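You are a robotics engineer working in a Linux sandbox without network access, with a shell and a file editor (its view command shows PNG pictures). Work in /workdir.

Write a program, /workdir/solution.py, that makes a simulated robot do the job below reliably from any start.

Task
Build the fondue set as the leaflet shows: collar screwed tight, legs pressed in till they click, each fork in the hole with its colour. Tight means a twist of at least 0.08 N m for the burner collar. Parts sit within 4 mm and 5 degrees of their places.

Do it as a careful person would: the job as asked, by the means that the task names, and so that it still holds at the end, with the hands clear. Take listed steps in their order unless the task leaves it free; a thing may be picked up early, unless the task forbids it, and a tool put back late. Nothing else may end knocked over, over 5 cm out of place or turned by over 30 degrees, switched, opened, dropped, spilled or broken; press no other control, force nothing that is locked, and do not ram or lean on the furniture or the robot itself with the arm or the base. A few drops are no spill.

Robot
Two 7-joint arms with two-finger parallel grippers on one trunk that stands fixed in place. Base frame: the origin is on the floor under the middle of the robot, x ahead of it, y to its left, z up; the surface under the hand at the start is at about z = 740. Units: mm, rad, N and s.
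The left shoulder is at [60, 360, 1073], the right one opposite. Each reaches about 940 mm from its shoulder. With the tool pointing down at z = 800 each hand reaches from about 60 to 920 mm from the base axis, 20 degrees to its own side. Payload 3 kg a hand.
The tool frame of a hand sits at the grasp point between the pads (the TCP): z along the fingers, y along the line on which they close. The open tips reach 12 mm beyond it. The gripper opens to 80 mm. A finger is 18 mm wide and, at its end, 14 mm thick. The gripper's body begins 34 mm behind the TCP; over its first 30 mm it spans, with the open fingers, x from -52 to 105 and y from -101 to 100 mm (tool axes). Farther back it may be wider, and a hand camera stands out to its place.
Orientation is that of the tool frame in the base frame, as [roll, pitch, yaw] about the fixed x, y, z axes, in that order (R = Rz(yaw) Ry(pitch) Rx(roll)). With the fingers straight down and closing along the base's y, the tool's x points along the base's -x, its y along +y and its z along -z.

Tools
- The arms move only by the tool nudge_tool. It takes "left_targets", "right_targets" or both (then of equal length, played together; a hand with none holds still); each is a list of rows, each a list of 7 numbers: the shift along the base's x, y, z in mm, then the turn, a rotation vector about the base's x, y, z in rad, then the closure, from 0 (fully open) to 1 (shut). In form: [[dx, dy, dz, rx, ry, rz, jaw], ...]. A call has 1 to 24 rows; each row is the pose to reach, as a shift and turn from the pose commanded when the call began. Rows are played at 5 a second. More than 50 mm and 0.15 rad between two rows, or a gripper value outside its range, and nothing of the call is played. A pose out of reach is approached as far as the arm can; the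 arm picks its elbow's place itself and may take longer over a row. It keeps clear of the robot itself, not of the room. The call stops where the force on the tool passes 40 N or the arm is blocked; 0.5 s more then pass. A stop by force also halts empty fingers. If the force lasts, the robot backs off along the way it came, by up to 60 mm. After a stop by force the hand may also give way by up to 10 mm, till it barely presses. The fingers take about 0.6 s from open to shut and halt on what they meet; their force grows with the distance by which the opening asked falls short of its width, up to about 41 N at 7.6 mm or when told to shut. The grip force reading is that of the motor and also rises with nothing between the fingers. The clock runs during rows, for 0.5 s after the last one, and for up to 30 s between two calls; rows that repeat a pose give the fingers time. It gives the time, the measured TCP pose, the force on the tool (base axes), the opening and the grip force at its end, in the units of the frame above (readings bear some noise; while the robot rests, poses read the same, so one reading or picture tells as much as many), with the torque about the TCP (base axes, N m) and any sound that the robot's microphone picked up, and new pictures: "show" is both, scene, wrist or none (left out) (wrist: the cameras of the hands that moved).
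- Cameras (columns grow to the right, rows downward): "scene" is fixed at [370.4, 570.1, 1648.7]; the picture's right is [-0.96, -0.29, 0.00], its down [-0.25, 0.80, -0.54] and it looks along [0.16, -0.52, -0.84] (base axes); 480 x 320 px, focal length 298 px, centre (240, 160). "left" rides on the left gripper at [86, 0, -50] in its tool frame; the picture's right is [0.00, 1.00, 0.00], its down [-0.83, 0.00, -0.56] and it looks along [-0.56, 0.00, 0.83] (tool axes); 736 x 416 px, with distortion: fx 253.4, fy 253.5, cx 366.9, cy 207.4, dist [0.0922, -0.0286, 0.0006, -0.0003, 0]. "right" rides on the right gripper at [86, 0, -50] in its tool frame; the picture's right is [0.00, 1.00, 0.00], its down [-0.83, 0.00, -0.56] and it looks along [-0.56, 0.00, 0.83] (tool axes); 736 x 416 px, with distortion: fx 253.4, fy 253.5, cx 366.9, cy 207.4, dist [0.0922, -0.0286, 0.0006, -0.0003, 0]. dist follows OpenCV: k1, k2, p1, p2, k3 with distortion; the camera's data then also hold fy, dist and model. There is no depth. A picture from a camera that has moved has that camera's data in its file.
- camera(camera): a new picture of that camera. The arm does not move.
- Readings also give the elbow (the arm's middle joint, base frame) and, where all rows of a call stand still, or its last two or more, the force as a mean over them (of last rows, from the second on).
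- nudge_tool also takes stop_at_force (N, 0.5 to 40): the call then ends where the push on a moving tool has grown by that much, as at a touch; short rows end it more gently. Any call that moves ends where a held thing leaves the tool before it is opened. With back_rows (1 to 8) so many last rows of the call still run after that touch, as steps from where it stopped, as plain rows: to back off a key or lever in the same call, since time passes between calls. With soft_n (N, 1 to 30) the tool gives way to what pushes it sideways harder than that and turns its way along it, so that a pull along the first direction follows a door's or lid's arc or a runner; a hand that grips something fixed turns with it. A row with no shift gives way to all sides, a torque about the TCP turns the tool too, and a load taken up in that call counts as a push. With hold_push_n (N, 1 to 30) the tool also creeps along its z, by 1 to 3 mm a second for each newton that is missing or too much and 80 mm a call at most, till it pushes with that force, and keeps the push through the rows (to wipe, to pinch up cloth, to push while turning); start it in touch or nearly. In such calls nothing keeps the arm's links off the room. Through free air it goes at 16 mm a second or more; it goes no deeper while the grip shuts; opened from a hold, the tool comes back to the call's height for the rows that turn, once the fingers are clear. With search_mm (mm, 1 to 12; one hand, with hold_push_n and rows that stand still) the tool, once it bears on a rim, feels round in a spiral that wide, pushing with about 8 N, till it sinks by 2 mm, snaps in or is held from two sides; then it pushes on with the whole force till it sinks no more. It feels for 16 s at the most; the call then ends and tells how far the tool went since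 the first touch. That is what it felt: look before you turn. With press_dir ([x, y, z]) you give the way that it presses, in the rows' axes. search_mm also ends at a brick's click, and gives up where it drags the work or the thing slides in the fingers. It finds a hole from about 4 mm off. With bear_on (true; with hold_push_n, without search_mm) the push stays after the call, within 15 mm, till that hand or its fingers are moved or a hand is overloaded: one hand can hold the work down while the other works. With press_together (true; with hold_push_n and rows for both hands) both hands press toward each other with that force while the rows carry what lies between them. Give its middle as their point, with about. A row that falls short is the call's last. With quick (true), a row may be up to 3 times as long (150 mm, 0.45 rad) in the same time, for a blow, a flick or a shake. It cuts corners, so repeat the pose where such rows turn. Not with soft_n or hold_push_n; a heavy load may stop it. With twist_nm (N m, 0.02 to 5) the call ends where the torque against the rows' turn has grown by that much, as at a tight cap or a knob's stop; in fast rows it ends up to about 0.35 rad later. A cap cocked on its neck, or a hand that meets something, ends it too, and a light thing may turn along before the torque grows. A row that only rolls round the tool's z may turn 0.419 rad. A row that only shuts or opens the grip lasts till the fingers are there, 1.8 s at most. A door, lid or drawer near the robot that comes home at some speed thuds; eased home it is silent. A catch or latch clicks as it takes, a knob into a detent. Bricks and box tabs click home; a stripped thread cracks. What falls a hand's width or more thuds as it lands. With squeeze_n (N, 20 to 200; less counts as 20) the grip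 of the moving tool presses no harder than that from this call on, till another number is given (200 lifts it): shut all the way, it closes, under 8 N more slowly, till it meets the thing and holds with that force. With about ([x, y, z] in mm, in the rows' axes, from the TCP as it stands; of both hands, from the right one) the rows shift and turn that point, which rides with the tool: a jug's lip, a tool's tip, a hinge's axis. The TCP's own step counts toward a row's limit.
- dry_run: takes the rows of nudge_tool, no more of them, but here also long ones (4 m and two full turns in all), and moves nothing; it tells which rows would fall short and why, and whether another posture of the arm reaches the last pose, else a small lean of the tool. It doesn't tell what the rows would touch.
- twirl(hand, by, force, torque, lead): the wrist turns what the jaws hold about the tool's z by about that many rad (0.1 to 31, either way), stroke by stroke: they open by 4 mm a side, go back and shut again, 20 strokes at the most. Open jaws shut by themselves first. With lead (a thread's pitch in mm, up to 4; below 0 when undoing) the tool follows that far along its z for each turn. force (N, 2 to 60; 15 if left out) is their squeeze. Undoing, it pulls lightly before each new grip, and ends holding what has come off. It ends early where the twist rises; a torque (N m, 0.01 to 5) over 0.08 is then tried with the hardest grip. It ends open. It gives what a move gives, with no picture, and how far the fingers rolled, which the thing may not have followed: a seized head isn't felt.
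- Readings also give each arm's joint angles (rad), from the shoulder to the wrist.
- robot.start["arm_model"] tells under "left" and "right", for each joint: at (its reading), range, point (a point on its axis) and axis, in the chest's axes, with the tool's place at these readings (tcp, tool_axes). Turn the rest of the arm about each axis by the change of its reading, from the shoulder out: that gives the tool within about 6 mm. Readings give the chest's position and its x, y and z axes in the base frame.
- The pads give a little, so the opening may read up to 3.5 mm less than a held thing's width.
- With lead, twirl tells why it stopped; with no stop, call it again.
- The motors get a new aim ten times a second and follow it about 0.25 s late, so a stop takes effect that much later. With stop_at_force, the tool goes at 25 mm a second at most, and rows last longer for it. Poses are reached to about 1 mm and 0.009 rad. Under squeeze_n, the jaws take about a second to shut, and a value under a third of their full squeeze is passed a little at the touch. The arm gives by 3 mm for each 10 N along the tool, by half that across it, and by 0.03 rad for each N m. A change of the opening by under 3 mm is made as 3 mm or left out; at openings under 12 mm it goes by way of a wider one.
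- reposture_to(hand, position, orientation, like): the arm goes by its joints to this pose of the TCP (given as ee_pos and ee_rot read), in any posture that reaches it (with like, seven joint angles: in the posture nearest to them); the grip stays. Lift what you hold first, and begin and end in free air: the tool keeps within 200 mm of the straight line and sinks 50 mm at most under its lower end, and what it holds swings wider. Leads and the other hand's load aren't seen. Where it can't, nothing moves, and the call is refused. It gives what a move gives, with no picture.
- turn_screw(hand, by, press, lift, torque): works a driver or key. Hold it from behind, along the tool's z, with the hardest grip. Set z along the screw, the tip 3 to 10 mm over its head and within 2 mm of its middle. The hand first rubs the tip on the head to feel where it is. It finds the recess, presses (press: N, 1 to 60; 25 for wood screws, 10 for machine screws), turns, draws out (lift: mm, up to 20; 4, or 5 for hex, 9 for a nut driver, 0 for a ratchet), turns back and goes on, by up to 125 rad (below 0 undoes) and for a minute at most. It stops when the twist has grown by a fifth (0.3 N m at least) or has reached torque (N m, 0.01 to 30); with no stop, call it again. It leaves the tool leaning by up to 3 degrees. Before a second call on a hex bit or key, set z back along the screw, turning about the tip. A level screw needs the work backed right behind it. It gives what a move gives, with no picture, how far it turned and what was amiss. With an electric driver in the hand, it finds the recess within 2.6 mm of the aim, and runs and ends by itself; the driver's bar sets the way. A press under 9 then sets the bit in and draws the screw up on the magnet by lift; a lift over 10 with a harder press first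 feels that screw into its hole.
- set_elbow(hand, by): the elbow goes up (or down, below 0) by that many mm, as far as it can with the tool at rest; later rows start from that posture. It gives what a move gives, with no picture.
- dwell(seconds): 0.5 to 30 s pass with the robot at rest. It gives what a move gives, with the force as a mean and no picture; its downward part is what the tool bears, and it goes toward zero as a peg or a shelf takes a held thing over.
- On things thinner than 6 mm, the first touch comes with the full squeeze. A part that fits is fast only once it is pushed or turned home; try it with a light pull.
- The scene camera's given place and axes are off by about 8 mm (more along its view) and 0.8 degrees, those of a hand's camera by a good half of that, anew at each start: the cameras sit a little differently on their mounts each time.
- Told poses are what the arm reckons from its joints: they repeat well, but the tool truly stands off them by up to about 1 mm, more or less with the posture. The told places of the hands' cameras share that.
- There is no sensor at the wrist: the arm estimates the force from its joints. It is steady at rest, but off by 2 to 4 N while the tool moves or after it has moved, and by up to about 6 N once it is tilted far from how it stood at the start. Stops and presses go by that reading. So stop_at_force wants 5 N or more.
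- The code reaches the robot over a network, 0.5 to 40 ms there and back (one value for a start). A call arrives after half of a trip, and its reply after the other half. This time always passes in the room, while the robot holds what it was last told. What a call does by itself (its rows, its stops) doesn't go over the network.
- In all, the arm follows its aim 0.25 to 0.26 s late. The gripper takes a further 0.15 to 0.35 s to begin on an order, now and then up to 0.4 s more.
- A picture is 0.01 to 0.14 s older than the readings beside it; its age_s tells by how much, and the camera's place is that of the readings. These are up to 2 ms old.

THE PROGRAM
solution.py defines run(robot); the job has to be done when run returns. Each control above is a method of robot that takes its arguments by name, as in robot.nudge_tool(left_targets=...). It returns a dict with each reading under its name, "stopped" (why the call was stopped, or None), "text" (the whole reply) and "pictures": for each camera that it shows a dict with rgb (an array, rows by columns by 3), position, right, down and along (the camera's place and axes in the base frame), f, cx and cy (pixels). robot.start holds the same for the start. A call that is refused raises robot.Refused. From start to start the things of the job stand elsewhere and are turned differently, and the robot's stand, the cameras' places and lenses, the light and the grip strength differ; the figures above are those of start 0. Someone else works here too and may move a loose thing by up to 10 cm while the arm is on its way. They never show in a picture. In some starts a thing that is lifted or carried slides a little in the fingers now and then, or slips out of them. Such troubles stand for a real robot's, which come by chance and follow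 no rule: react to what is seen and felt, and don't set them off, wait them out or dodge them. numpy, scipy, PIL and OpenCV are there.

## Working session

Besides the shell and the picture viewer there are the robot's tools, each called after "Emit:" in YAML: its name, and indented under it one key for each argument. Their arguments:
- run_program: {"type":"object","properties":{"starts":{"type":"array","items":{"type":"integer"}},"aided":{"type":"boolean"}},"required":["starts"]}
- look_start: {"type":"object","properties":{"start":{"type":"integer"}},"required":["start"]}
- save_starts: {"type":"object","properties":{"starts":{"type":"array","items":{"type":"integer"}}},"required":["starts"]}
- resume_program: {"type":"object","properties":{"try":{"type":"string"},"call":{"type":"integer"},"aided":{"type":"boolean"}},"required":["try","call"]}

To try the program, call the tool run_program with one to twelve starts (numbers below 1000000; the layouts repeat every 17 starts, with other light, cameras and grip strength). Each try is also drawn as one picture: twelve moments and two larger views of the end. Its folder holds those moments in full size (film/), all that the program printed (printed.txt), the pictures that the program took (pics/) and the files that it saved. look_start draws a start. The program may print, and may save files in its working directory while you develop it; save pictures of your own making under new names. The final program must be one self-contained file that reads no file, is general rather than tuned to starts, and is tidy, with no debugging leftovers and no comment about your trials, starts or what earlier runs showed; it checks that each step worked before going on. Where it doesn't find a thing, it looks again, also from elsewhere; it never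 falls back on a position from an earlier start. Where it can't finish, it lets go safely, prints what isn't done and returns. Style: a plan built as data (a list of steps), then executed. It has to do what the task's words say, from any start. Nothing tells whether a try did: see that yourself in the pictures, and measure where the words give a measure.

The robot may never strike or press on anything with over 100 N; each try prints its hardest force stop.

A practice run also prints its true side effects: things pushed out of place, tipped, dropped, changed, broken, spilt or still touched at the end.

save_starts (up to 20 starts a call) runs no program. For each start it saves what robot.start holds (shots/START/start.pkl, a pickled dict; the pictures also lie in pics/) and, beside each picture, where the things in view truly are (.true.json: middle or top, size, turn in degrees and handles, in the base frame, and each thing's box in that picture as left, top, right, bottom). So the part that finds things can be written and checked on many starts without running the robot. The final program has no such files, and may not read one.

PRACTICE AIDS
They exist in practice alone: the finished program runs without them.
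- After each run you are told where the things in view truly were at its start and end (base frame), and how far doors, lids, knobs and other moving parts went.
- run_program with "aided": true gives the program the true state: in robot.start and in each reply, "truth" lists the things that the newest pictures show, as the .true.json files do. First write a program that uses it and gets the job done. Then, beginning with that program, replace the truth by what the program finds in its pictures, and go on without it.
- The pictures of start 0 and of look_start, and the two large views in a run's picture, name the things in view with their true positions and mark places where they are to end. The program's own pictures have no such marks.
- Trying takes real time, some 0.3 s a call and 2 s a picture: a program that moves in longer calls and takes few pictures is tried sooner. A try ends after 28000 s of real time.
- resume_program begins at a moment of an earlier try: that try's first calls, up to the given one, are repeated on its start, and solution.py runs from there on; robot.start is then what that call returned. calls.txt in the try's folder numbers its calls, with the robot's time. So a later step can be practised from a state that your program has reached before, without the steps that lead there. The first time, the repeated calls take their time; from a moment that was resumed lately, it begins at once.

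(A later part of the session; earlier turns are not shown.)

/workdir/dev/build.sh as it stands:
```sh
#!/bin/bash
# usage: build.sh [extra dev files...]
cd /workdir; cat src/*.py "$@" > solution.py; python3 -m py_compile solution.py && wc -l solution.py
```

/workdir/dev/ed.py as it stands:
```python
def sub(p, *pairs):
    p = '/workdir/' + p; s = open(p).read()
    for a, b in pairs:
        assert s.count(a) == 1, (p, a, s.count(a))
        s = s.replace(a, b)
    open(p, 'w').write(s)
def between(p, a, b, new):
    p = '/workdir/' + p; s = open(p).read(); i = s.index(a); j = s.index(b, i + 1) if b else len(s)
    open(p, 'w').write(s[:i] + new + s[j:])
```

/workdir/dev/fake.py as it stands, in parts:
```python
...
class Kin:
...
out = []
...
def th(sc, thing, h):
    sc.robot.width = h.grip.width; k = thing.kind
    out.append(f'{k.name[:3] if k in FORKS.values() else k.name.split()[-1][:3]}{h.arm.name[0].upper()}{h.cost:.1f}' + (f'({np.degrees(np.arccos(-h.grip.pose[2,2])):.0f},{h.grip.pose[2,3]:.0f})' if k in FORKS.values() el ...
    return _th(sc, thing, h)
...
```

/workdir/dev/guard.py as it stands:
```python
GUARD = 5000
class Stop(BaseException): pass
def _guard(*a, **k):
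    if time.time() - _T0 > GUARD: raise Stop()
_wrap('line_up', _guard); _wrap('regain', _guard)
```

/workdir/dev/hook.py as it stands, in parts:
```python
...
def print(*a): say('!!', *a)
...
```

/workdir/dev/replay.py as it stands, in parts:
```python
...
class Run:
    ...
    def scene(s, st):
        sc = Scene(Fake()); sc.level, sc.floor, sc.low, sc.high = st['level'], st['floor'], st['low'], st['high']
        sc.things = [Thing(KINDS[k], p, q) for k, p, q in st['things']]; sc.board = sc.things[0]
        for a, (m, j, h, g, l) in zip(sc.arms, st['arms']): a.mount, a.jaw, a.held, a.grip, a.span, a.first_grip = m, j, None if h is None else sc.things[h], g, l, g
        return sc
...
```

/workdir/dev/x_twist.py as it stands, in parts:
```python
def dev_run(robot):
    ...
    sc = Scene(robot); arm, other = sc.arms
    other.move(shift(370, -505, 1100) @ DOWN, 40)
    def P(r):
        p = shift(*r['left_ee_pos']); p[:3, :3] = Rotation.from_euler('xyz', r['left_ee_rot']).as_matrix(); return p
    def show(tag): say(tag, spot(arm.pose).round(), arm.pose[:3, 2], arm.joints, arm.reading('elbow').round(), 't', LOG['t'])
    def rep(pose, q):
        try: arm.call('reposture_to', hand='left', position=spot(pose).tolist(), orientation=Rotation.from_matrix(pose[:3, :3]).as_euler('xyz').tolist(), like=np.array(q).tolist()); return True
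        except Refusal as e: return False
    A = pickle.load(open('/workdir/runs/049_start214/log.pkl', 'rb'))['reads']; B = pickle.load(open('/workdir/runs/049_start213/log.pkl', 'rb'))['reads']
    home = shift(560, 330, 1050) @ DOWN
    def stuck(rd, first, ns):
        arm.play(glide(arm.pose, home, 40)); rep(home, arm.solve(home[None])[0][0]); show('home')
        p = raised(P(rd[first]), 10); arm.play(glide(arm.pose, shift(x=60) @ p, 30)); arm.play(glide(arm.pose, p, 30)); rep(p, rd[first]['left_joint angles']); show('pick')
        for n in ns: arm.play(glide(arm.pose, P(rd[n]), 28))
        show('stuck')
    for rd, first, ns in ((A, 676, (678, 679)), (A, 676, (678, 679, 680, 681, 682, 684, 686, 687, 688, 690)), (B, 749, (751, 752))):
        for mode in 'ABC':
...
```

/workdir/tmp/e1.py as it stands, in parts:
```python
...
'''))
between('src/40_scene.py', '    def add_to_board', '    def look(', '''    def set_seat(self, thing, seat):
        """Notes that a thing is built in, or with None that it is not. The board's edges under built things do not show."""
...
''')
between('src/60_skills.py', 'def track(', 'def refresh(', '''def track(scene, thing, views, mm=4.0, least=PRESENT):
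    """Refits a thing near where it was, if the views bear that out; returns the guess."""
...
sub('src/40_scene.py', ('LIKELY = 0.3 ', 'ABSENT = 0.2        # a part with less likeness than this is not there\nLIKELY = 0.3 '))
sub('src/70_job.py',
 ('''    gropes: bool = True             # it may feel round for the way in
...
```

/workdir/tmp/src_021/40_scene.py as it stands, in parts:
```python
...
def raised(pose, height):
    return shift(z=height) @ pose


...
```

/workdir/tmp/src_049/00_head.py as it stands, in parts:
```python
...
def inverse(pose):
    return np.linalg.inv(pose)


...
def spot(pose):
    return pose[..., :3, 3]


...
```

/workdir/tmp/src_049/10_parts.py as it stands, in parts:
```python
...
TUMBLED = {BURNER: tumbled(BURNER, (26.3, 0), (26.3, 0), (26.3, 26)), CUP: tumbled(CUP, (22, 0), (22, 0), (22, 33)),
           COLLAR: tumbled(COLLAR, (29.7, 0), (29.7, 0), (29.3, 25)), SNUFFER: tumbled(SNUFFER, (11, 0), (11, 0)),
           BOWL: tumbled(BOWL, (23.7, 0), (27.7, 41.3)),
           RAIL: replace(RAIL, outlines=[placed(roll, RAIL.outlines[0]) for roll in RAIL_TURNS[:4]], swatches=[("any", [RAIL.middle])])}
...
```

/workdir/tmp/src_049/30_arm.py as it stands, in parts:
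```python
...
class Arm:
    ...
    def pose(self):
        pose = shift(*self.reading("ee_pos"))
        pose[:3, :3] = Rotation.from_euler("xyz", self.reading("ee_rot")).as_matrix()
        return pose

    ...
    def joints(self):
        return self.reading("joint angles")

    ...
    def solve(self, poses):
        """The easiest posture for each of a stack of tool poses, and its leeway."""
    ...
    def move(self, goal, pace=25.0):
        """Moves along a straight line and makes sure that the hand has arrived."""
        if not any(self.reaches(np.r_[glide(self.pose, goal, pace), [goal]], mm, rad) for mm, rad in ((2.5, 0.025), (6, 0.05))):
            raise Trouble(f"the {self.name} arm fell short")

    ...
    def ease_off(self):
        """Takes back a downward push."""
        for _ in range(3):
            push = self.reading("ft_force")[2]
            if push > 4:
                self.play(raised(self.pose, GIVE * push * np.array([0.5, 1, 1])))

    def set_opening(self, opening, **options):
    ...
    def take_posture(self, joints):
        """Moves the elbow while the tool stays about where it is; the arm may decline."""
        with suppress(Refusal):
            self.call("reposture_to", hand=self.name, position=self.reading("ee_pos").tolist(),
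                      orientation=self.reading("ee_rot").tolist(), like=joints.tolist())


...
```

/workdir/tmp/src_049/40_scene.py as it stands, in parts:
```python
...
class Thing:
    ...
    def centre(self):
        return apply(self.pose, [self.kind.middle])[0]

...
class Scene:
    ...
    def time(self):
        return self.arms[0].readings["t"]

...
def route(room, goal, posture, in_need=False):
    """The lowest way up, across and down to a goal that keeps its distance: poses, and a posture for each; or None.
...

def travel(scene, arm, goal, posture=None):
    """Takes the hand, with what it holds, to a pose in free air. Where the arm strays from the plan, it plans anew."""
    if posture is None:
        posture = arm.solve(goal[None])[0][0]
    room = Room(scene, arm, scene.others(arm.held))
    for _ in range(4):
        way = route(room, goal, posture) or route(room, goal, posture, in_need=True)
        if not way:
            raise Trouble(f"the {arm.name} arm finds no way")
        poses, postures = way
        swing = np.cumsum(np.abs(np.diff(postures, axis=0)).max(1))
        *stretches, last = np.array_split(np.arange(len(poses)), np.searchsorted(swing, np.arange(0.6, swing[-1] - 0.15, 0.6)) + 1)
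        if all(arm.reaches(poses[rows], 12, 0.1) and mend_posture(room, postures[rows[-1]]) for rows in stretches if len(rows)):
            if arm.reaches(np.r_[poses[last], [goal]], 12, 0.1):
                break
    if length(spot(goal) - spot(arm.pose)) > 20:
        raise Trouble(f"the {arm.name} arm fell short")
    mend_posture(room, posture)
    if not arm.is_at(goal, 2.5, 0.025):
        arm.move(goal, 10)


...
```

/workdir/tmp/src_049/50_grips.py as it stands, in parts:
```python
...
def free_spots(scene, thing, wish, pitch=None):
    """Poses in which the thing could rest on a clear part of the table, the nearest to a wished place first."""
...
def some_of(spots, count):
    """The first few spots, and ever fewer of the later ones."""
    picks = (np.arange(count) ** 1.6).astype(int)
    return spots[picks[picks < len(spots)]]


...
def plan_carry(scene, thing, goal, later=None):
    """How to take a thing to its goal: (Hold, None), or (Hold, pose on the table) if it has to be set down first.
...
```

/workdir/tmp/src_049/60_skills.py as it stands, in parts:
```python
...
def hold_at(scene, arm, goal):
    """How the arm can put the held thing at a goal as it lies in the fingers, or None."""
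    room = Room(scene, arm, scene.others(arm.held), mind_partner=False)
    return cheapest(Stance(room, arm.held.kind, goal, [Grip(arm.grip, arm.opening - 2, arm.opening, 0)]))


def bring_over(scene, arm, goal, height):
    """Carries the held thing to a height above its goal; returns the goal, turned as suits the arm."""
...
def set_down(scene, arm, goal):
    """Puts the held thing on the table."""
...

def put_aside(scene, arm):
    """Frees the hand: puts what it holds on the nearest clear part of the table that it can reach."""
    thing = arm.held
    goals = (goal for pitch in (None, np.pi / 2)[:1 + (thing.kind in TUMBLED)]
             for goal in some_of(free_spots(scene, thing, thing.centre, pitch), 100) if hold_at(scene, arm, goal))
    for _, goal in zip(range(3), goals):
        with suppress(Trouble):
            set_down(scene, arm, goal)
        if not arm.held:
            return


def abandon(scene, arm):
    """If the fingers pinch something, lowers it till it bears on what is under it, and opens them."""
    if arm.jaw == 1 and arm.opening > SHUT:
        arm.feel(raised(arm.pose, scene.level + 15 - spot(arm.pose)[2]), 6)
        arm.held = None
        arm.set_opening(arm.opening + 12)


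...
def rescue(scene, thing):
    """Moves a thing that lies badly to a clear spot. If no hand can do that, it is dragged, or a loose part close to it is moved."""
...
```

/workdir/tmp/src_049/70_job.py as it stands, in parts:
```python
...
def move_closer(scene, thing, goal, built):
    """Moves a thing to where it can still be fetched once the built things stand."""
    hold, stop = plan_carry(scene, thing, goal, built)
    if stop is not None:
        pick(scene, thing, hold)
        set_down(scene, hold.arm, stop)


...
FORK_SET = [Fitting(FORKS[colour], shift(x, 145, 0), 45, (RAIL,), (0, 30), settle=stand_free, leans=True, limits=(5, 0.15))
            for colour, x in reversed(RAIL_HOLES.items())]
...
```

```bash
cd /workdir/dev; python3 - <<'E'
from ed import *
sub('src/40_scene.py', ('''def travel(scene, arm, goal, posture=None):''', '''def untwist(scene, arm):
    """With the hand near the shoulder, the elbow may swing right round. It is brought back high up, as the tool swings wide then."""
    if abs(arm.joints[2]) > 1.3:
        arm.move(raised(arm.pose, scene.level + 520 - spot(arm.pose)[2]))
        arm.take_posture(arm.solve(arm.pose[None])[0][0])


def travel(scene, arm, goal, posture=None):'''), ('''    for _ in range(4):
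        way = route(''', '''    for _ in range(4):
        untwist(scene, arm)
        way = route('''))
between('src/60_skills.py', 'def put_aside', 'def abandon', '''def put_aside(scene, arm):
    """Frees the hand: puts what it holds on the nearest clear part of the table that it can reach.

    If the fingertips stand out under the thing, that sinks the last few mm by itself and has to be looked for.
    """
    thing = arm.held
    goals = ((goal, gap) for gap, pitch in product((0, 9), (None, np.pi / 2)[:1 + (thing.kind in TUMBLED)])
             for goal in raised(some_of(free_spots(scene, thing, thing.centre, pitch), 100), gap) if hold_at(scene, arm, goal))
    for _, (goal, gap) in zip(range(3), goals):
        with suppress(Trouble):
            set_down(scene, arm, goal)
        if not arm.held:
            thing.lost |= gap > 0
            return


''')
sub('src/70_job.py', ('''    hold, stop = plan_carry(scene, thing, goal, built)
''', '''    for _ in range(3):
        if thing.toppled:
            rescue(scene, thing)
    hold, stop = plan_carry(scene, thing, goal, built)
'''))
E
./build.sh; cat > t97.py <<'E'
from fake import *
from replay import Run
import lib
R = Run('049_start214'); rd = R.log['reads']
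for n in (678, 679, 690):
  for what in ('insert', 'aside'):
    sc = R.scene(R.log['states']['r690'][1]); sc.robot = Kin(sc)
    for a in sc.arms: a.robot = sc.robot; a.readings['t'] = 0
    arm = sc.arms[0]; arm.readings.update(rd[n]); th = arm.held; th.pose = arm.pose @ inverse(arm.grip); out.clear(); t0 = time.time()
    try:
        if what == 'insert': lib.bring_over(sc, arm, lib.FORK_SET[3].goal(sc), 90)
        else: lib.put_aside(sc, arm)
        res = 'OK'
    except Trouble as e: res = 'FAIL ' + str(e)
    print(n, what, res, arm.joints.round(2), th.centre.round(), th.lost, bool(arm.held), ' '.join(out), round(time.time() - t0), flush=True)
E
python3 t97.py; timeout 200 python3 fake.py 10 | cut -c1-600
```

```text
2356 solution.py
678 insert OK [ 0.37 -0.28  0.04  2.63 -2.33  0.62 -0.56] [538. 189. 964.] False True  0
678 aside OK [-0.17  0.73  0.04  1.67  0.35  0.82 -1.95] [730. 315. 756.] True False > 2
679 insert OK [ 0.37 -0.28  0.04  2.63 -2.33  0.62 -0.56] [538. 189. 964.] False True  0
679 aside OK [-0.17  0.73  0.04  1.67  0.35  0.82 -1.95] [730. 315. 756.] True False > 2
690 insert OK [ 0.41 -0.28  0.01  2.63 -2.33  0.62 -0.57] [538. 189. 964.] False True  0
690 aside OK [-0.03  0.71  0.    1.7   0.41  0.78 -1.89] [730. 245. 756.] True False > 2
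10: snuL0.3 L0.3 R0.5 R0.6 R0.7 {260,90} {260,90} rinR0.6 potR0.5 {280,85} bowR0.8 bowR1.0 bowL0.7 raiL4.2 purL2.9(74,150) > purL2.0(74,200) {360,77} whiL3.7(74,150) > whiL2.0(74,200) {360,62} bluL2.6(74,150) > bluL1.4(74,200) {360,62} greL2.7(74,204) {360,58} yelL0.4(74,153) {360,73} redL0.7(74,138) {360,73} {260,90} {260,90} {260,87} {260,90} | 971s sim 58s
```

```bash
cd /workdir; dev/build.sh dev/hook.py dev/guard.py; cp -r src tmp/src_051
```

```text
2459 solution.py
```

Emit:
run_program:
  starts: [224,225,226,227,228,229,230,231,232,233,234,235]

```text
start 224: the program ran to its end; ended at 1708 s after 952 calls; force stops 0; side effects: none; picture: runs/051_start224/film.png
truly, at the start (base frame, mm): fondue board middle [663.0, -200.0, 761.0], turned -90.0 degrees; burner bowl middle [531.0, -456.0, 753.0], turned -78.0 degrees; fuel cup middle [487.0, -364.0, 756.0], turned -55.0 degrees; snuffer middle [748.0, -416.0, 753.0], turned -142.0 degrees; pot ring middle [541.0, -661.0, 748.0], turned 57.0 degrees; cheese pot middle [793.0, -640.0, 778.0], turned 86.0 degrees; fork rail middle [873.0, 186.0, 762.0], turned -47.0 degrees; red dipping fork middle [643.0, 142.0, 760.0], turned -86.0 degrees; yellow dipping fork middle [635.0, 244.0, 760.0], turned -86.0 degrees; green dipping fork middle [649.0, 74.0, 760.0], turned -86.0 degrees; blue dipping fork middle [638.0, 210.0, 760.0], turned -86.0 degrees; white dipping fork middle [646.0, 108.0, 760.0], turned -86.0 degrees; purple dipping fork middle [640.0, 176.0, 760.0], turned -86.0 degrees; pickle bowl middle [802.0, 37.0, 761.0], turned 82.0 degrees; pickle bowl middle [827.0, -101.0, 761.0], turned 13.0 degrees; pickle bowl middle [862.0, -233.0, 761.0], turned 179.0 degrees
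truly, at the end (base frame, mm): fondue board middle [663.0, -200.0, 761.0], turned -90.0 degrees; burner bowl middle [634.0, -201.0, 767.0], turned -91.0 degrees; snuffer middle [664.0, -201.0, 807.0], turned -127.0 degrees; pot ring middle [664.0, -200.0, 860.0], turned 90.0 degrees; cheese pot middle [701.0, -215.0, 898.0], turned 70.0 degrees; fork rail middle [662.0, -54.0, 788.0], turned -90.0 degrees; red dipping fork middle [592.0, -50.0, 873.0], turned 112.0 degrees; yellow dipping fork middle [621.0, -51.0, 874.0], turned 113.0 degrees; green dipping fork middle [646.0, -51.0, 873.0], turned 113.0 degrees; blue dipping fork middle [671.0, -51.0, 873.0], turned 113.0 degrees; white dipping fork middle [697.0, -51.0, 873.0], turned 113.0 degrees; purple dipping fork middle [723.0, -51.0, 873.0], turned 113.0 degrees; pickle bowl middle [597.0, -336.0, 775.0], turned 82.0 degrees; pickle bowl middle [729.0, -335.0, 775.0], turned 43.0 degrees; pickle bowl middle [664.0, -336.0, 775.0], turned -179.0 degrees; burner collar middle [663.0, -201.0, 787.0], turned 150.0 degrees

start 225: the program ran to its end; ended at 1548 s after 858 calls; force stops 0; side effects: none; picture: runs/051_start225/film.png
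truly, at the start (base frame, mm): fondue board middle [656.0, -109.0, 761.0], turned -90.0 degrees; burner bowl middle [507.0, -364.0, 753.0], turned -79.0 degrees; fuel cup middle [481.0, -256.0, 756.0], turned -70.0 degrees; snuffer middle [484.0, -105.0, 753.0], turned -103.0 degrees; pot ring middle [530.0, -523.0, 748.0], turned -100.0 degrees; cheese pot middle [751.0, -486.0, 778.0], turned -154.0 degrees; fork rail middle [848.0, 82.0, 762.0], turned 177.0 degrees; red dipping fork middle [564.0, 272.0, 760.0], turned -66.0 degrees; yellow dipping fork middle [521.0, 365.0, 760.0], turned -66.0 degrees; green dipping fork middle [592.0, 211.0, 760.0], turned -66.0 degrees; blue dipping fork middle [535.0, 334.0, 760.0], turned -66.0 degrees; white dipping fork middle [578.0, 242.0, 760.0], turned -66.0 degrees; purple dipping fork middle [550.0, 303.0, 760.0], turned -66.0 degrees; pickle bowl middle [829.0, 242.0, 761.0], turned 94.0 degrees; pickle bowl middle [831.0, -124.0, 761.0], turned -128.0 degrees; pickle bowl middle [826.0, -241.0, 761.0], turned 39.0 degrees
truly, at the end (base frame, mm): fondue board middle [656.0, -109.0, 761.0], turned -90.0 degrees; burner bowl middle [626.0, -110.0, 767.0], turned -91.0 degrees; snuffer middle [655.0, -110.0, 807.0], turned -103.0 degrees; pot ring middle [657.0, -109.0, 860.0], turned -90.0 degrees; cheese pot middle [694.0, -123.0, 898.0], turned 70.0 degrees; fork rail middle [656.0, 36.0, 788.0], turned -90.0 degrees; red dipping fork middle [588.0, 40.0, 873.0], turned 113.0 degrees; yellow dipping fork middle [614.0, 40.0, 873.0], turned 112.0 degrees; green dipping fork middle [641.0, 40.0, 874.0], turned 112.0 degrees; blue dipping fork middle [666.0, 40.0, 873.0], turned 112.0 degrees; white dipping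 fork middle [692.0, 40.0, 873.0], turned 113.0 degrees; purple dipping fork middle [715.0, 41.0, 873.0], turned 112.0 degrees; pickle bowl middle [590.0, -243.0, 775.0], turned 80.0 degrees; pickle bowl middle [656.0, -244.0, 775.0], turned -144.0 degrees; pickle bowl middle [722.0, -244.0, 775.0], turned 129.0 degrees; burner collar middle [655.0, -110.0, 787.0], turned 89.0 degrees

start 226: the program ran to its end; ended at 1584 s after 878 calls; force stops 0; side effects: none; picture: runs/051_start226/film.png
truly, at the start (base frame, mm): fondue board middle [651.0, 9.0, 761.0], turned -92.0 degrees; burner bowl middle [648.0, -239.0, 753.0], turned -107.0 degrees; fuel cup middle [462.0, -169.0, 756.0], turned -83.0 degrees; snuffer middle [433.0, 100.0, 753.0], turned 148.0 degrees; pot ring middle [593.0, -445.0, 748.0], turned -108.0 degrees; cheese pot middle [865.0, -365.0, 778.0], turned -110.0 degrees; fork rail middle [835.0, 236.0, 762.0], turned 91.0 degrees; red dipping fork middle [612.0, 358.0, 760.0], turned -87.0 degrees; yellow dipping fork middle [607.0, 460.0, 760.0], turned -87.0 degrees; green dipping fork middle [616.0, 290.0, 760.0], turned -87.0 degrees; blue dipping fork middle [609.0, 426.0, 760.0], turned -87.0 degrees; white dipping fork middle [614.0, 324.0, 760.0], turned -87.0 degrees; purple dipping fork middle [610.0, 392.0, 760.0], turned -87.0 degrees; pickle bowl middle [827.0, 364.0, 761.0], turned 103.0 degrees; pickle bowl middle [830.0, 120.0, 761.0], turned 107.0 degrees; pickle bowl middle [838.0, -44.0, 761.0], turned -147.0 degrees
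truly, at the end (base frame, mm): fondue board middle [651.0, 9.0, 761.0], turned -92.0 degrees; burner bowl middle [621.0, 10.0, 767.0], turned -93.0 degrees; snuffer middle [651.0, 9.0, 807.0], turned 101.0 degrees; pot ring middle [652.0, 10.0, 860.0], turned -92.0 degrees; cheese pot middle [689.0, -6.0, 898.0], turned 68.0 degrees; fork rail middle [655.0, 155.0, 788.0], turned -92.0 degrees; red dipping fork middle [586.0, 160.0, 873.0], turned 109.0 degrees; yellow dipping fork middle [612.0, 159.0, 873.0], turned 108.0 degrees; green dipping fork middle [639.0, 159.0, 873.0], turned 108.0 degrees; blue dipping fork middle [664.0, 159.0, 873.0], turned 108.0 degrees; white dipping fork middle [691.0, 159.0, 873.0], turned 111.0 degrees; purple dipping fork middle [718.0, 157.0, 873.0], turned 111.0 degrees; pickle bowl middle [582.0, -125.0, 775.0], turned 176.0 degrees; pickle bowl middle [713.0, -127.0, 775.0], turned 89.0 degrees; pickle bowl middle [647.0, -125.0, 775.0], turned -119.0 degrees; burner collar middle [651.0, 8.0, 787.0], turned -31.0 degrees

start 227: the program ran to its end; ended at 1459 s after 808 calls; force stops 0; side effects: none; picture: runs/051_start227/film.png
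truly, at the start (base frame, mm): fondue board middle [663.0, -64.0, 761.0], turned -87.0 degrees; burner bowl middle [574.0, -306.0, 753.0], turned -76.0 degrees; fuel cup middle [469.0, -331.0, 756.0], turned -115.0 degrees; snuffer middle [472.0, -62.0, 753.0], turned 93.0 degrees; pot ring middle [500.0, -497.0, 748.0], turned 41.0 degrees; cheese pot middle [810.0, -462.0, 778.0], turned -148.0 degrees; fork rail middle [855.0, 255.0, 762.0], turned -78.0 degrees; red dipping fork middle [598.0, 222.0, 760.0], turned -86.0 degrees; yellow dipping fork middle [591.0, 324.0, 760.0], turned -86.0 degrees; green dipping fork middle [603.0, 154.0, 760.0], turned -86.0 degrees; blue dipping fork middle [594.0, 290.0, 760.0], turned -86.0 degrees; white dipping fork middle [601.0, 188.0, 760.0], turned -86.0 degrees; purple dipping fork middle [596.0, 256.0, 760.0], turned -86.0 degrees; pickle bowl middle [858.0, -6.0, 761.0], turned -55.0 degrees; pickle bowl middle [842.0, 123.0, 761.0], turned -64.0 degrees; pickle bowl middle [831.0, -246.0, 761.0], turned -75.0 degrees
truly, at the end (base frame, mm): fondue board middle [663.0, -64.0, 761.0], turned -87.0 degrees; burner bowl middle [633.0, -65.0, 767.0], turned -89.0 degrees; snuffer middle [662.0, -64.0, 807.0], turned 67.0 degrees; pot ring middle [664.0, -63.0, 860.0], turned 93.0 degrees; cheese pot middle [701.0, -74.0, 898.0], turned 73.0 degrees; fork rail middle [654.0, 81.0, 788.0], turned -87.0 degrees; red dipping fork middle [586.0, 81.0, 873.0], turned 112.0 degrees; yellow dipping fork middle [610.0, 84.0, 873.0], turned 113.0 degrees; green dipping fork middle [638.0, 84.0, 874.0], turned 114.0 degrees; blue dipping fork middle [663.0, 85.0, 873.0], turned 116.0 degrees; white dipping fork middle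 [689.0, 88.0, 873.0], turned 113.0 degrees; purple dipping fork middle [715.0, 88.0, 873.0], turned 116.0 degrees; pickle bowl middle [672.0, -199.0, 775.0], turned -111.0 degrees; pickle bowl middle [605.0, -202.0, 775.0], turned 0.0 degrees; pickle bowl middle [737.0, -194.0, 775.0], turned 20.0 degrees; burner collar middle [662.0, -65.0, 787.0], turned -59.0 degrees

start 228: the program ran to its end; ended at 1552 s after 852 calls; force stops 0; side effects: none; picture: runs/051_start228/film.png
truly, at the start (base frame, mm): fondue board middle [667.0, 7.0, 761.0], turned -92.0 degrees; burner bowl middle [539.0, -302.0, 753.0], turned 12.0 degrees; fuel cup middle [516.0, -198.0, 756.0], turned -176.0 degrees; snuffer middle [498.0, 71.0, 753.0], turned -73.0 degrees; pot ring middle [564.0, -471.0, 748.0], turned 165.0 degrees; cheese pot middle [830.0, -344.0, 778.0], turned -63.0 degrees; fork rail middle [818.0, 351.0, 762.0], turned -177.0 degrees; red dipping fork middle [643.0, 386.0, 760.0], turned -91.0 degrees; yellow dipping fork middle [645.0, 488.0, 760.0], turned -91.0 degrees; green dipping fork middle [642.0, 318.0, 760.0], turned -91.0 degrees; blue dipping fork middle [645.0, 454.0, 760.0], turned -91.0 degrees; white dipping fork middle [643.0, 352.0, 760.0], turned -91.0 degrees; purple dipping fork middle [644.0, 420.0, 760.0], turned -91.0 degrees; pickle bowl middle [834.0, 142.0, 761.0], turned 124.0 degrees; pickle bowl middle [838.0, 11.0, 761.0], turned 19.0 degrees; pickle bowl middle [846.0, -156.0, 761.0], turned 36.0 degrees
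truly, at the end (base frame, mm): fondue board middle [667.0, 7.0, 761.0], turned -92.0 degrees; burner bowl middle [637.0, 7.0, 767.0], turned -91.0 degrees; snuffer middle [667.0, 7.0, 807.0], turned -89.0 degrees; pot ring middle [666.0, 9.0, 860.0], turned 178.0 degrees; cheese pot middle [702.0, -5.0, 898.0], turned 68.0 degrees; fork rail middle [670.0, 153.0, 788.0], turned -92.0 degrees; red dipping fork middle [603.0, 158.0, 873.0], turned 109.0 degrees; yellow dipping fork middle [630.0, 158.0, 873.0], turned 106.0 degrees; green dipping fork middle [653.0, 157.0, 873.0], turned 110.0 degrees; blue dipping fork middle [680.0, 157.0, 873.0], turned 108.0 degrees; white dipping fork middle [706.0, 156.0, 873.0], turned 108.0 degrees; purple dipping fork middle [730.0, 157.0, 873.0], turned 109.0 degrees; pickle bowl middle [595.0, -125.0, 775.0], turned -160.0 degrees; pickle bowl middle [663.0, -127.0, 775.0], turned 3.0 degrees; pickle bowl middle [729.0, -131.0, 775.0], turned 111.0 degrees; burner collar middle [666.0, 6.0, 787.0], turned 176.0 degrees

start 229: the program ran to its end; ended at 1602 s after 879 calls; force stops 0; side effects: none; picture: runs/051_start229/film.png
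truly, at the start (base frame, mm): fondue board middle [663.0, -150.0, 761.0], turned -90.0 degrees; burner bowl middle [497.0, -416.0, 753.0], turned -95.0 degrees; fuel cup middle [605.0, -376.0, 756.0], turned -128.0 degrees; snuffer middle [486.0, -107.0, 753.0], turned -163.0 degrees; pot ring middle [527.0, -627.0, 748.0], turned 63.0 degrees; cheese pot middle [805.0, -536.0, 778.0], turned -29.0 degrees; fork rail middle [852.0, 158.0, 762.0], turned -37.0 degrees; red dipping fork middle [537.0, 208.0, 760.0], turned -86.0 degrees; yellow dipping fork middle [529.0, 310.0, 760.0], turned -86.0 degrees; green dipping fork middle [541.0, 140.0, 760.0], turned -86.0 degrees; blue dipping fork middle [532.0, 276.0, 760.0], turned -86.0 degrees; white dipping fork middle [539.0, 174.0, 760.0], turned -86.0 degrees; purple dipping fork middle [534.0, 242.0, 760.0], turned -86.0 degrees; pickle bowl middle [863.0, -60.0, 761.0], turned -2.0 degrees; pickle bowl middle [829.0, -149.0, 761.0], turned -85.0 degrees; pickle bowl middle [834.0, -295.0, 761.0], turned -149.0 degrees
truly, at the end (base frame, mm): fondue board middle [663.0, -150.0, 761.0], turned -90.0 degrees; burner bowl middle [633.0, -150.0, 767.0], turned -91.0 degrees; snuffer middle [663.0, -150.0, 807.0], turned -178.0 degrees; pot ring middle [663.0, -149.0, 860.0], turned 90.0 degrees; cheese pot middle [701.0, -163.0, 898.0], turned 70.0 degrees; fork rail middle [663.0, -4.0, 788.0], turned -90.0 degrees; red dipping fork middle [595.0, -1.0, 873.0], turned 108.0 degrees; yellow dipping fork middle [620.0, -1.0, 873.0], turned 109.0 degrees; green dipping fork middle [646.0, -1.0, 873.0], turned 109.0 degrees; blue dipping fork middle [671.0, 1.0, 873.0], turned 112.0 degrees; white dipping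 fork middle [698.0, 0.0, 873.0], turned 112.0 degrees; purple dipping fork middle [724.0, -1.0, 873.0], turned 112.0 degrees; pickle bowl middle [597.0, -286.0, 775.0], turned -45.0 degrees; pickle bowl middle [663.0, -285.0, 775.0], turned -83.0 degrees; pickle bowl middle [729.0, -284.0, 775.0], turned -59.0 degrees; burner collar middle [662.0, -151.0, 787.0], turned 120.0 degrees

start 230: the program ran to its end; ended at 1761 s after 949 calls; force stops 1, the hardest at 40 N; side effects: none; picture: runs/051_start230/film.png
truly, at the start (base frame, mm): fondue board middle [544.0, 10.0, 761.0], turned -90.0 degrees; burner bowl middle [407.0, -261.0, 753.0], turned -85.0 degrees; fuel cup middle [371.0, -86.0, 756.0], turned 135.0 degrees; snuffer middle [339.0, 105.0, 753.0], turned 112.0 degrees; pot ring middle [436.0, -418.0, 748.0], turned -10.0 degrees; cheese pot middle [613.0, -317.0, 778.0], turned -2.0 degrees; fork rail middle [665.0, 364.0, 762.0], turned 10.0 degrees; red dipping fork middle [472.0, 335.0, 760.0], turned -84.0 degrees; yellow dipping fork middle [460.0, 436.0, 760.0], turned -84.0 degrees; green dipping fork middle [480.0, 267.0, 760.0], turned -84.0 degrees; blue dipping fork middle [464.0, 402.0, 760.0], turned -84.0 degrees; white dipping fork middle [476.0, 301.0, 760.0], turned -84.0 degrees; purple dipping fork middle [468.0, 369.0, 760.0], turned -84.0 degrees; pickle bowl middle [740.0, -8.0, 761.0], turned 6.0 degrees; pickle bowl middle [740.0, -103.0, 761.0], turned 3.0 degrees; pickle bowl middle [759.0, 185.0, 761.0], turned 43.0 degrees
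truly, at the end (base frame, mm): fondue board middle [544.0, 10.0, 761.0], turned -90.0 degrees; burner bowl middle [514.0, 9.0, 767.0], turned -90.0 degrees; snuffer middle [544.0, 10.0, 807.0], turned 121.0 degrees; pot ring middle [545.0, 11.0, 860.0], turned 0.0 degrees; cheese pot middle [582.0, -3.0, 898.0], turned 70.0 degrees; fork rail middle [544.0, 156.0, 788.0], turned -90.0 degrees; red dipping fork middle [475.0, 158.0, 873.0], turned 108.0 degrees; yellow dipping fork middle [501.0, 158.0, 873.0], turned 109.0 degrees; green dipping fork middle [528.0, 159.0, 873.0], turned 108.0 degrees; blue dipping fork middle [553.0, 159.0, 873.0], turned 113.0 degrees; white dipping fork middle [578.0, 159.0, 873.0], turned 113.0 degrees; purple dipping fork middle [605.0, 159.0, 873.0], turned 113.0 degrees; pickle bowl middle [544.0, -125.0, 775.0], turned -24.0 degrees; pickle bowl middle [611.0, -125.0, 775.0], turned 78.0 degrees; pickle bowl middle [479.0, -126.0, 775.0], turned 131.0 degrees; burner collar middle [543.0, 9.0, 787.0], turned 59.0 degrees

start 231: the program ran to its end; ended at 1682 s after 933 calls; force stops 0; side effects: none; picture: runs/051_start231/film.png
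truly, at the start (base frame, mm): fondue board middle [557.0, 45.0, 761.0], turned -88.0 degrees; burner bowl middle [476.0, -220.0, 753.0], turned -101.0 degrees; fuel cup middle [398.0, -139.0, 756.0], turned 89.0 degrees; snuffer middle [373.0, 39.0, 753.0], turned -90.0 degrees; pot ring middle [426.0, -382.0, 748.0], turned -7.0 degrees; cheese pot middle [652.0, -411.0, 778.0], turned 87.0 degrees; fork rail middle [775.0, 393.0, 762.0], turned -168.0 degrees; red dipping fork middle [551.0, 378.0, 760.0], turned -95.0 degrees; yellow dipping fork middle [558.0, 480.0, 760.0], turned -95.0 degrees; green dipping fork middle [546.0, 310.0, 760.0], turned -95.0 degrees; blue dipping fork middle [556.0, 446.0, 760.0], turned -95.0 degrees; white dipping fork middle [548.0, 344.0, 760.0], turned -95.0 degrees; purple dipping fork middle [553.0, 412.0, 760.0], turned -95.0 degrees; pickle bowl middle [741.0, 179.0, 761.0], turned 165.0 degrees; pickle bowl middle [594.0, -241.0, 761.0], turned 85.0 degrees; pickle bowl middle [749.0, -90.0, 761.0], turned -106.0 degrees
truly, at the end (base frame, mm): fondue board middle [557.0, 45.0, 761.0], turned -88.0 degrees; burner bowl middle [527.0, 42.0, 767.0], turned -87.0 degrees; snuffer middle [556.0, 43.0, 807.0], turned -43.0 degrees; pot ring middle [558.0, 46.0, 860.0], turned 92.0 degrees; cheese pot middle [596.0, 34.0, 898.0], turned 72.0 degrees; fork rail middle [551.0, 190.0, 788.0], turned -88.0 degrees; red dipping fork middle [483.0, 191.0, 873.0], turned 113.0 degrees; yellow dipping fork middle [508.0, 191.0, 873.0], turned 111.0 degrees; green dipping fork middle [534.0, 193.0, 873.0], turned 112.0 degrees; blue dipping fork middle [558.0, 195.0, 873.0], turned 115.0 degrees; white dipping fork middle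 [586.0, 195.0, 873.0], turned 115.0 degrees; purple dipping fork middle [611.0, 197.0, 873.0], turned 115.0 degrees; pickle bowl middle [497.0, -93.0, 775.0], turned -104.0 degrees; pickle bowl middle [563.0, -90.0, 775.0], turned 132.0 degrees; pickle bowl middle [629.0, -87.0, 775.0], turned -70.0 degrees; burner collar middle [556.0, 44.0, 787.0], turned -176.0 degrees

start 232: the program ran to its end; ended at 1813 s after 1024 calls; force stops 0; side effects: none; picture: runs/051_start232/film.png
truly, at the start (base frame, mm): fondue board middle [660.0, -94.0, 761.0], turned -90.0 degrees; burner bowl middle [511.0, -352.0, 753.0], turned 50.0 degrees; fuel cup middle [501.0, -247.0, 756.0], turned 131.0 degrees; snuffer middle [482.0, -69.0, 753.0], turned 40.0 degrees; pot ring middle [510.0, -512.0, 748.0], turned -96.0 degrees; cheese pot middle [728.0, -382.0, 778.0], turned 91.0 degrees; fork rail middle [824.0, 198.0, 762.0], turned 95.0 degrees; red dipping fork middle [578.0, 252.0, 760.0], turned -83.0 degrees; yellow dipping fork middle [565.0, 354.0, 760.0], turned -83.0 degrees; green dipping fork middle [587.0, 185.0, 760.0], turned -83.0 degrees; blue dipping fork middle [569.0, 320.0, 760.0], turned -83.0 degrees; white dipping fork middle [582.0, 219.0, 760.0], turned -83.0 degrees; purple dipping fork middle [574.0, 286.0, 760.0], turned -83.0 degrees; pickle bowl middle [825.0, 52.0, 761.0], turned -114.0 degrees; pickle bowl middle [842.0, -82.0, 761.0], turned -133.0 degrees; pickle bowl middle [822.0, -185.0, 761.0], turned -69.0 degrees
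truly, at the end (base frame, mm): fondue board middle [660.0, -94.0, 761.0], turned -90.0 degrees; burner bowl middle [629.0, -94.0, 767.0], turned -93.0 degrees; snuffer middle [659.0, -94.0, 807.0], turned 69.0 degrees; pot ring middle [660.0, -94.0, 860.0], turned -90.0 degrees; cheese pot middle [697.0, -107.0, 898.0], turned 70.0 degrees; fork rail middle [659.0, 52.0, 788.0], turned -90.0 degrees; red dipping fork middle [592.0, 55.0, 874.0], turned 112.0 degrees; yellow dipping fork middle [617.0, 55.0, 874.0], turned 112.0 degrees; green dipping fork middle [644.0, 55.0, 874.0], turned 113.0 degrees; blue dipping fork middle [668.0, 55.0, 873.0], turned 113.0 degrees; white dipping fork middle [692.0, 55.0, 873.0], turned 112.0 degrees; purple dipping fork middle [721.0, 55.0, 873.0], turned 113.0 degrees; pickle bowl middle [594.0, -228.0, 775.0], turned -38.0 degrees; pickle bowl middle [726.0, -229.0, 775.0], turned -133.0 degrees; pickle bowl middle [659.0, -228.0, 775.0], turned -98.0 degrees; burner collar middle [659.0, -95.0, 787.0], turned -61.0 degrees

start 233: the program ran to its end; ended at 1649 s after 922 calls; force stops 0; side effects: none; picture: runs/051_start233/film.png
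truly, at the start (base frame, mm): fondue board middle [622.0, -16.0, 761.0], turned -91.0 degrees; burner bowl middle [496.0, -311.0, 753.0], turned -112.0 degrees; fuel cup middle [420.0, -176.0, 756.0], turned 62.0 degrees; snuffer middle [419.0, -3.0, 753.0], turned 81.0 degrees; pot ring middle [507.0, -483.0, 748.0], turned -90.0 degrees; cheese pot middle [723.0, -485.0, 778.0], turned -145.0 degrees; fork rail middle [826.0, 330.0, 762.0], turned -90.0 degrees; red dipping fork middle [530.0, 322.0, 760.0], turned -107.0 degrees; yellow dipping fork middle [560.0, 419.0, 760.0], turned -107.0 degrees; green dipping fork middle [510.0, 257.0, 760.0], turned -107.0 degrees; blue dipping fork middle [550.0, 387.0, 760.0], turned -107.0 degrees; white dipping fork middle [520.0, 289.0, 760.0], turned -107.0 degrees; purple dipping fork middle [540.0, 354.0, 760.0], turned -107.0 degrees; pickle bowl middle [811.0, 2.0, 761.0], turned 12.0 degrees; pickle bowl middle [723.0, 231.0, 761.0], turned 126.0 degrees; pickle bowl middle [785.0, -246.0, 761.0], turned 92.0 degrees
truly, at the end (base frame, mm): fondue board middle [622.0, -16.0, 761.0], turned -92.0 degrees; burner bowl middle [594.0, -14.0, 767.0], turned -93.0 degrees; snuffer middle [624.0, -17.0, 807.0], turned 125.0 degrees; pot ring middle [623.0, -16.0, 860.0], turned -91.0 degrees; cheese pot middle [660.0, -30.0, 898.0], turned 69.0 degrees; fork rail middle [626.0, 130.0, 788.0], turned -92.0 degrees; red dipping fork middle [557.0, 134.0, 873.0], turned 107.0 degrees; yellow dipping fork middle [582.0, 134.0, 873.0], turned 108.0 degrees; green dipping fork middle [610.0, 134.0, 873.0], turned 106.0 degrees; blue dipping fork middle [634.0, 134.0, 873.0], turned 111.0 degrees; white dipping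 fork middle [658.0, 134.0, 873.0], turned 112.0 degrees; purple dipping fork middle [686.0, 132.0, 873.0], turned 111.0 degrees; pickle bowl middle [618.0, -150.0, 775.0], turned 11.0 degrees; pickle bowl middle [553.0, -150.0, 775.0], turned -146.0 degrees; pickle bowl middle [685.0, -152.0, 775.0], turned 120.0 degrees; burner collar middle [623.0, -16.0, 787.0], turned -5.0 degrees

start 234: the program ran to its end; ended at 1600 s after 889 calls; force stops 0; side effects: none; picture: runs/051_start234/film.png
truly, at the start (base frame, mm): fondue board middle [671.0, -86.0, 761.0], turned -87.0 degrees; burner bowl middle [554.0, -329.0, 753.0], turned 86.0 degrees; fuel cup middle [496.0, -458.0, 756.0], turned -108.0 degrees; snuffer middle [458.0, -283.0, 753.0], turned 27.0 degrees; pot ring middle [658.0, -540.0, 748.0], turned -166.0 degrees; cheese pot middle [890.0, -494.0, 778.0], turned 9.0 degrees; fork rail middle [875.0, 285.0, 762.0], turned 131.0 degrees; red dipping fork middle [538.0, 267.0, 760.0], turned -85.0 degrees; yellow dipping fork middle [528.0, 369.0, 760.0], turned -85.0 degrees; green dipping fork middle [545.0, 200.0, 760.0], turned -85.0 degrees; blue dipping fork middle [532.0, 335.0, 760.0], turned -85.0 degrees; white dipping fork middle [541.0, 233.0, 760.0], turned -85.0 degrees; purple dipping fork middle [535.0, 301.0, 760.0], turned -85.0 degrees; pickle bowl middle [880.0, 56.0, 761.0], turned 176.0 degrees; pickle bowl middle [852.0, -49.0, 761.0], turned -17.0 degrees; pickle bowl middle [856.0, -164.0, 761.0], turned 43.0 degrees
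truly, at the end (base frame, mm): fondue board middle [671.0, -86.0, 761.0], turned -87.0 degrees; burner bowl middle [641.0, -88.0, 767.0], turned -87.0 degrees; snuffer middle [670.0, -86.0, 807.0], turned 29.0 degrees; pot ring middle [671.0, -86.0, 860.0], turned -87.0 degrees; cheese pot middle [709.0, -97.0, 898.0], turned 73.0 degrees; fork rail middle [663.0, 59.0, 788.0], turned -87.0 degrees; red dipping fork middle [594.0, 59.0, 874.0], turned 116.0 degrees; yellow dipping fork middle [620.0, 61.0, 873.0], turned 116.0 degrees; green dipping fork middle [646.0, 62.0, 873.0], turned 116.0 degrees; blue dipping fork middle [672.0, 63.0, 873.0], turned 116.0 degrees; white dipping fork middle [697.0, 64.0, 873.0], turned 117.0 degrees; purple dipping fork middle [724.0, 68.0, 873.0], turned 116.0 degrees; pickle bowl middle [611.0, -225.0, 775.0], turned 117.0 degrees; pickle bowl middle [678.0, -222.0, 775.0], turned -43.0 degrees; pickle bowl middle [745.0, -217.0, 775.0], turned 17.0 degrees; burner collar middle [670.0, -87.0, 787.0], turned 122.0 degrees

start 235: the program ran to its end; ended at 1578 s after 887 calls; force stops 0; side effects: none; picture: runs/051_start235/film.png
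truly, at the start (base frame, mm): fondue board middle [632.0, -62.0, 761.0], turned -92.0 degrees; burner bowl middle [439.0, -342.0, 753.0], turned 34.0 degrees; fuel cup middle [447.0, -226.0, 756.0], turned 147.0 degrees; snuffer middle [450.0, -45.0, 753.0], turned 64.0 degrees; pot ring middle [471.0, -517.0, 748.0], turned 164.0 degrees; cheese pot middle [667.0, -441.0, 778.0], turned -172.0 degrees; fork rail middle [533.0, 486.0, 762.0], turned 103.0 degrees; red dipping fork middle [553.0, 287.0, 760.0], turned -107.0 degrees; yellow dipping fork middle [581.0, 385.0, 760.0], turned -107.0 degrees; green dipping fork middle [534.0, 221.0, 760.0], turned -107.0 degrees; blue dipping fork middle [572.0, 352.0, 760.0], turned -107.0 degrees; white dipping fork middle [543.0, 254.0, 760.0], turned -107.0 degrees; purple dipping fork middle [562.0, 319.0, 760.0], turned -107.0 degrees; pickle bowl middle [797.0, 81.0, 761.0], turned 16.0 degrees; pickle bowl middle [780.0, 230.0, 761.0], turned 127.0 degrees; pickle bowl middle [810.0, -58.0, 761.0], turned -155.0 degrees
truly, at the end (base frame, mm): fondue board middle [632.0, -62.0, 761.0], turned -92.0 degrees; burner bowl middle [602.0, -59.0, 767.0], turned -92.0 degrees; snuffer middle [631.0, -60.0, 807.0], turned 46.0 degrees; pot ring middle [632.0, -61.0, 860.0], turned -92.0 degrees; cheese pot middle [668.0, -76.0, 898.0], turned 68.0 degrees; fork rail middle [637.0, 84.0, 788.0], turned -92.0 degrees; red dipping fork middle [570.0, 91.0, 873.0], turned 107.0 degrees; yellow dipping fork middle [596.0, 89.0, 873.0], turned 107.0 degrees; green dipping fork middle [621.0, 88.0, 873.0], turned 106.0 degrees; blue dipping fork middle [647.0, 87.0, 873.0], turned 110.0 degrees; white dipping fork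 middle [673.0, 86.0, 873.0], turned 110.0 degrees; purple dipping fork middle [699.0, 85.0, 873.0], turned 110.0 degrees; pickle bowl middle [692.0, -198.0, 775.0], turned 45.0 degrees; pickle bowl middle [561.0, -193.0, 775.0], turned -146.0 degrees; pickle bowl middle [626.0, -197.0, 775.0], turned -173.0 degrees; burner collar middle [631.0, -61.0, 787.0], turned 85.0 degrees
```

```bash
cd /workdir; for r in runs/051*; do echo $r; grep '!!\|found again\|rescue\|Error\|drag\|END' $r/log.txt | cut -c1-170 | uniq -f1 -c | cut -c5-; done
```

```text
runs/051_start224
  1 [384] !! Mishap with the cheese pot: it does not sit right.
  1 [944] !! The fondue set is built.
  1 [952] END rss=372 t=1708 real=2449
runs/051_start225
  1 [96] !! Mishap with the fuel cup: it is not where it was.
  1 [109]   found again fuel cup [ 497.9 -314.6  756. ] lean 0 board [-157. -206.   -9.] None
  1 [855] !! The fondue set is built.
  1 [858] END rss=323 t=1548 real=2300
runs/051_start226
  1 [875] !! The fondue set is built.
  1 [878] END rss=355 t=1584 real=2382
runs/051_start227
  1 [805] !! The fondue set is built.
  1 [808] END rss=323 t=1458 real=2171
runs/051_start228
  1 [849] !! The fondue set is built.
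  1 [852] END rss=348 t=1552 real=2317
runs/051_start229
  1 [874] !! The fondue set is built.
  1 [879] END rss=318 t=1602 real=2331
runs/051_start230
  1 [138] !! Mishap with the burner collar: it is not where it was.
  1 [171]   found again burner collar [383.5 -42.9 752.5] lean 0 board [-161.  -53.  -13.] None
  1 [407] !! Mishap with the cheese pot: it slipped out of the fingers.
  1 [425]   found again cheese pot [ 628.8 -318.6  778.7] lean 0 board [  85. -329.   14.] None
  1 [947] !! The fondue set is built.
  1 [949] END rss=332 t=1761 real=2490
runs/051_start231
  1 [77] !! Mishap with the burner bowl: it is not where it was.
  1 [93]   found again burner bowl [ 405.4 -187.9  753.2] lean 0 board [-161. -226.  -12.] None
  1 [226] !! Mishap with the stand leg: it slipped out of the fingers.
  1 [251]   found again stand leg [371.2 132.6 804.9] lean 1 board [-182.   95.   39.] None
  1 [930] !! The fondue set is built.
  1 [933] END rss=323 t=1682 real=2437
runs/051_start232
  1 [263] !! Mishap with the stand leg: it needs a better grip.
  1 [563] !! Mishap with the pickle bowl: it does not go in.
  1 [1021] !! The fondue set is built.
  1 [1024] END rss=326 t=1813 real=2709
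runs/051_start233
  1 [345] !! Mishap with the pot ring: it slipped out of the fingers.
  1 [357]   found again pot ring [ 565.9 -400.3  748.6] lean 0 board [ -45. -386.  -18.] None
  1 [920] !! The fondue set is built.
  1 [922] END rss=324 t=1649 real=2363
runs/051_start234
  1 [886] !! The fondue set is built.
  1 [889] END rss=323 t=1600 real=2394
runs/051_start235
  1 [884] !! The fondue set is built.
  1 [887] END rss=323 t=1578 real=2289
```

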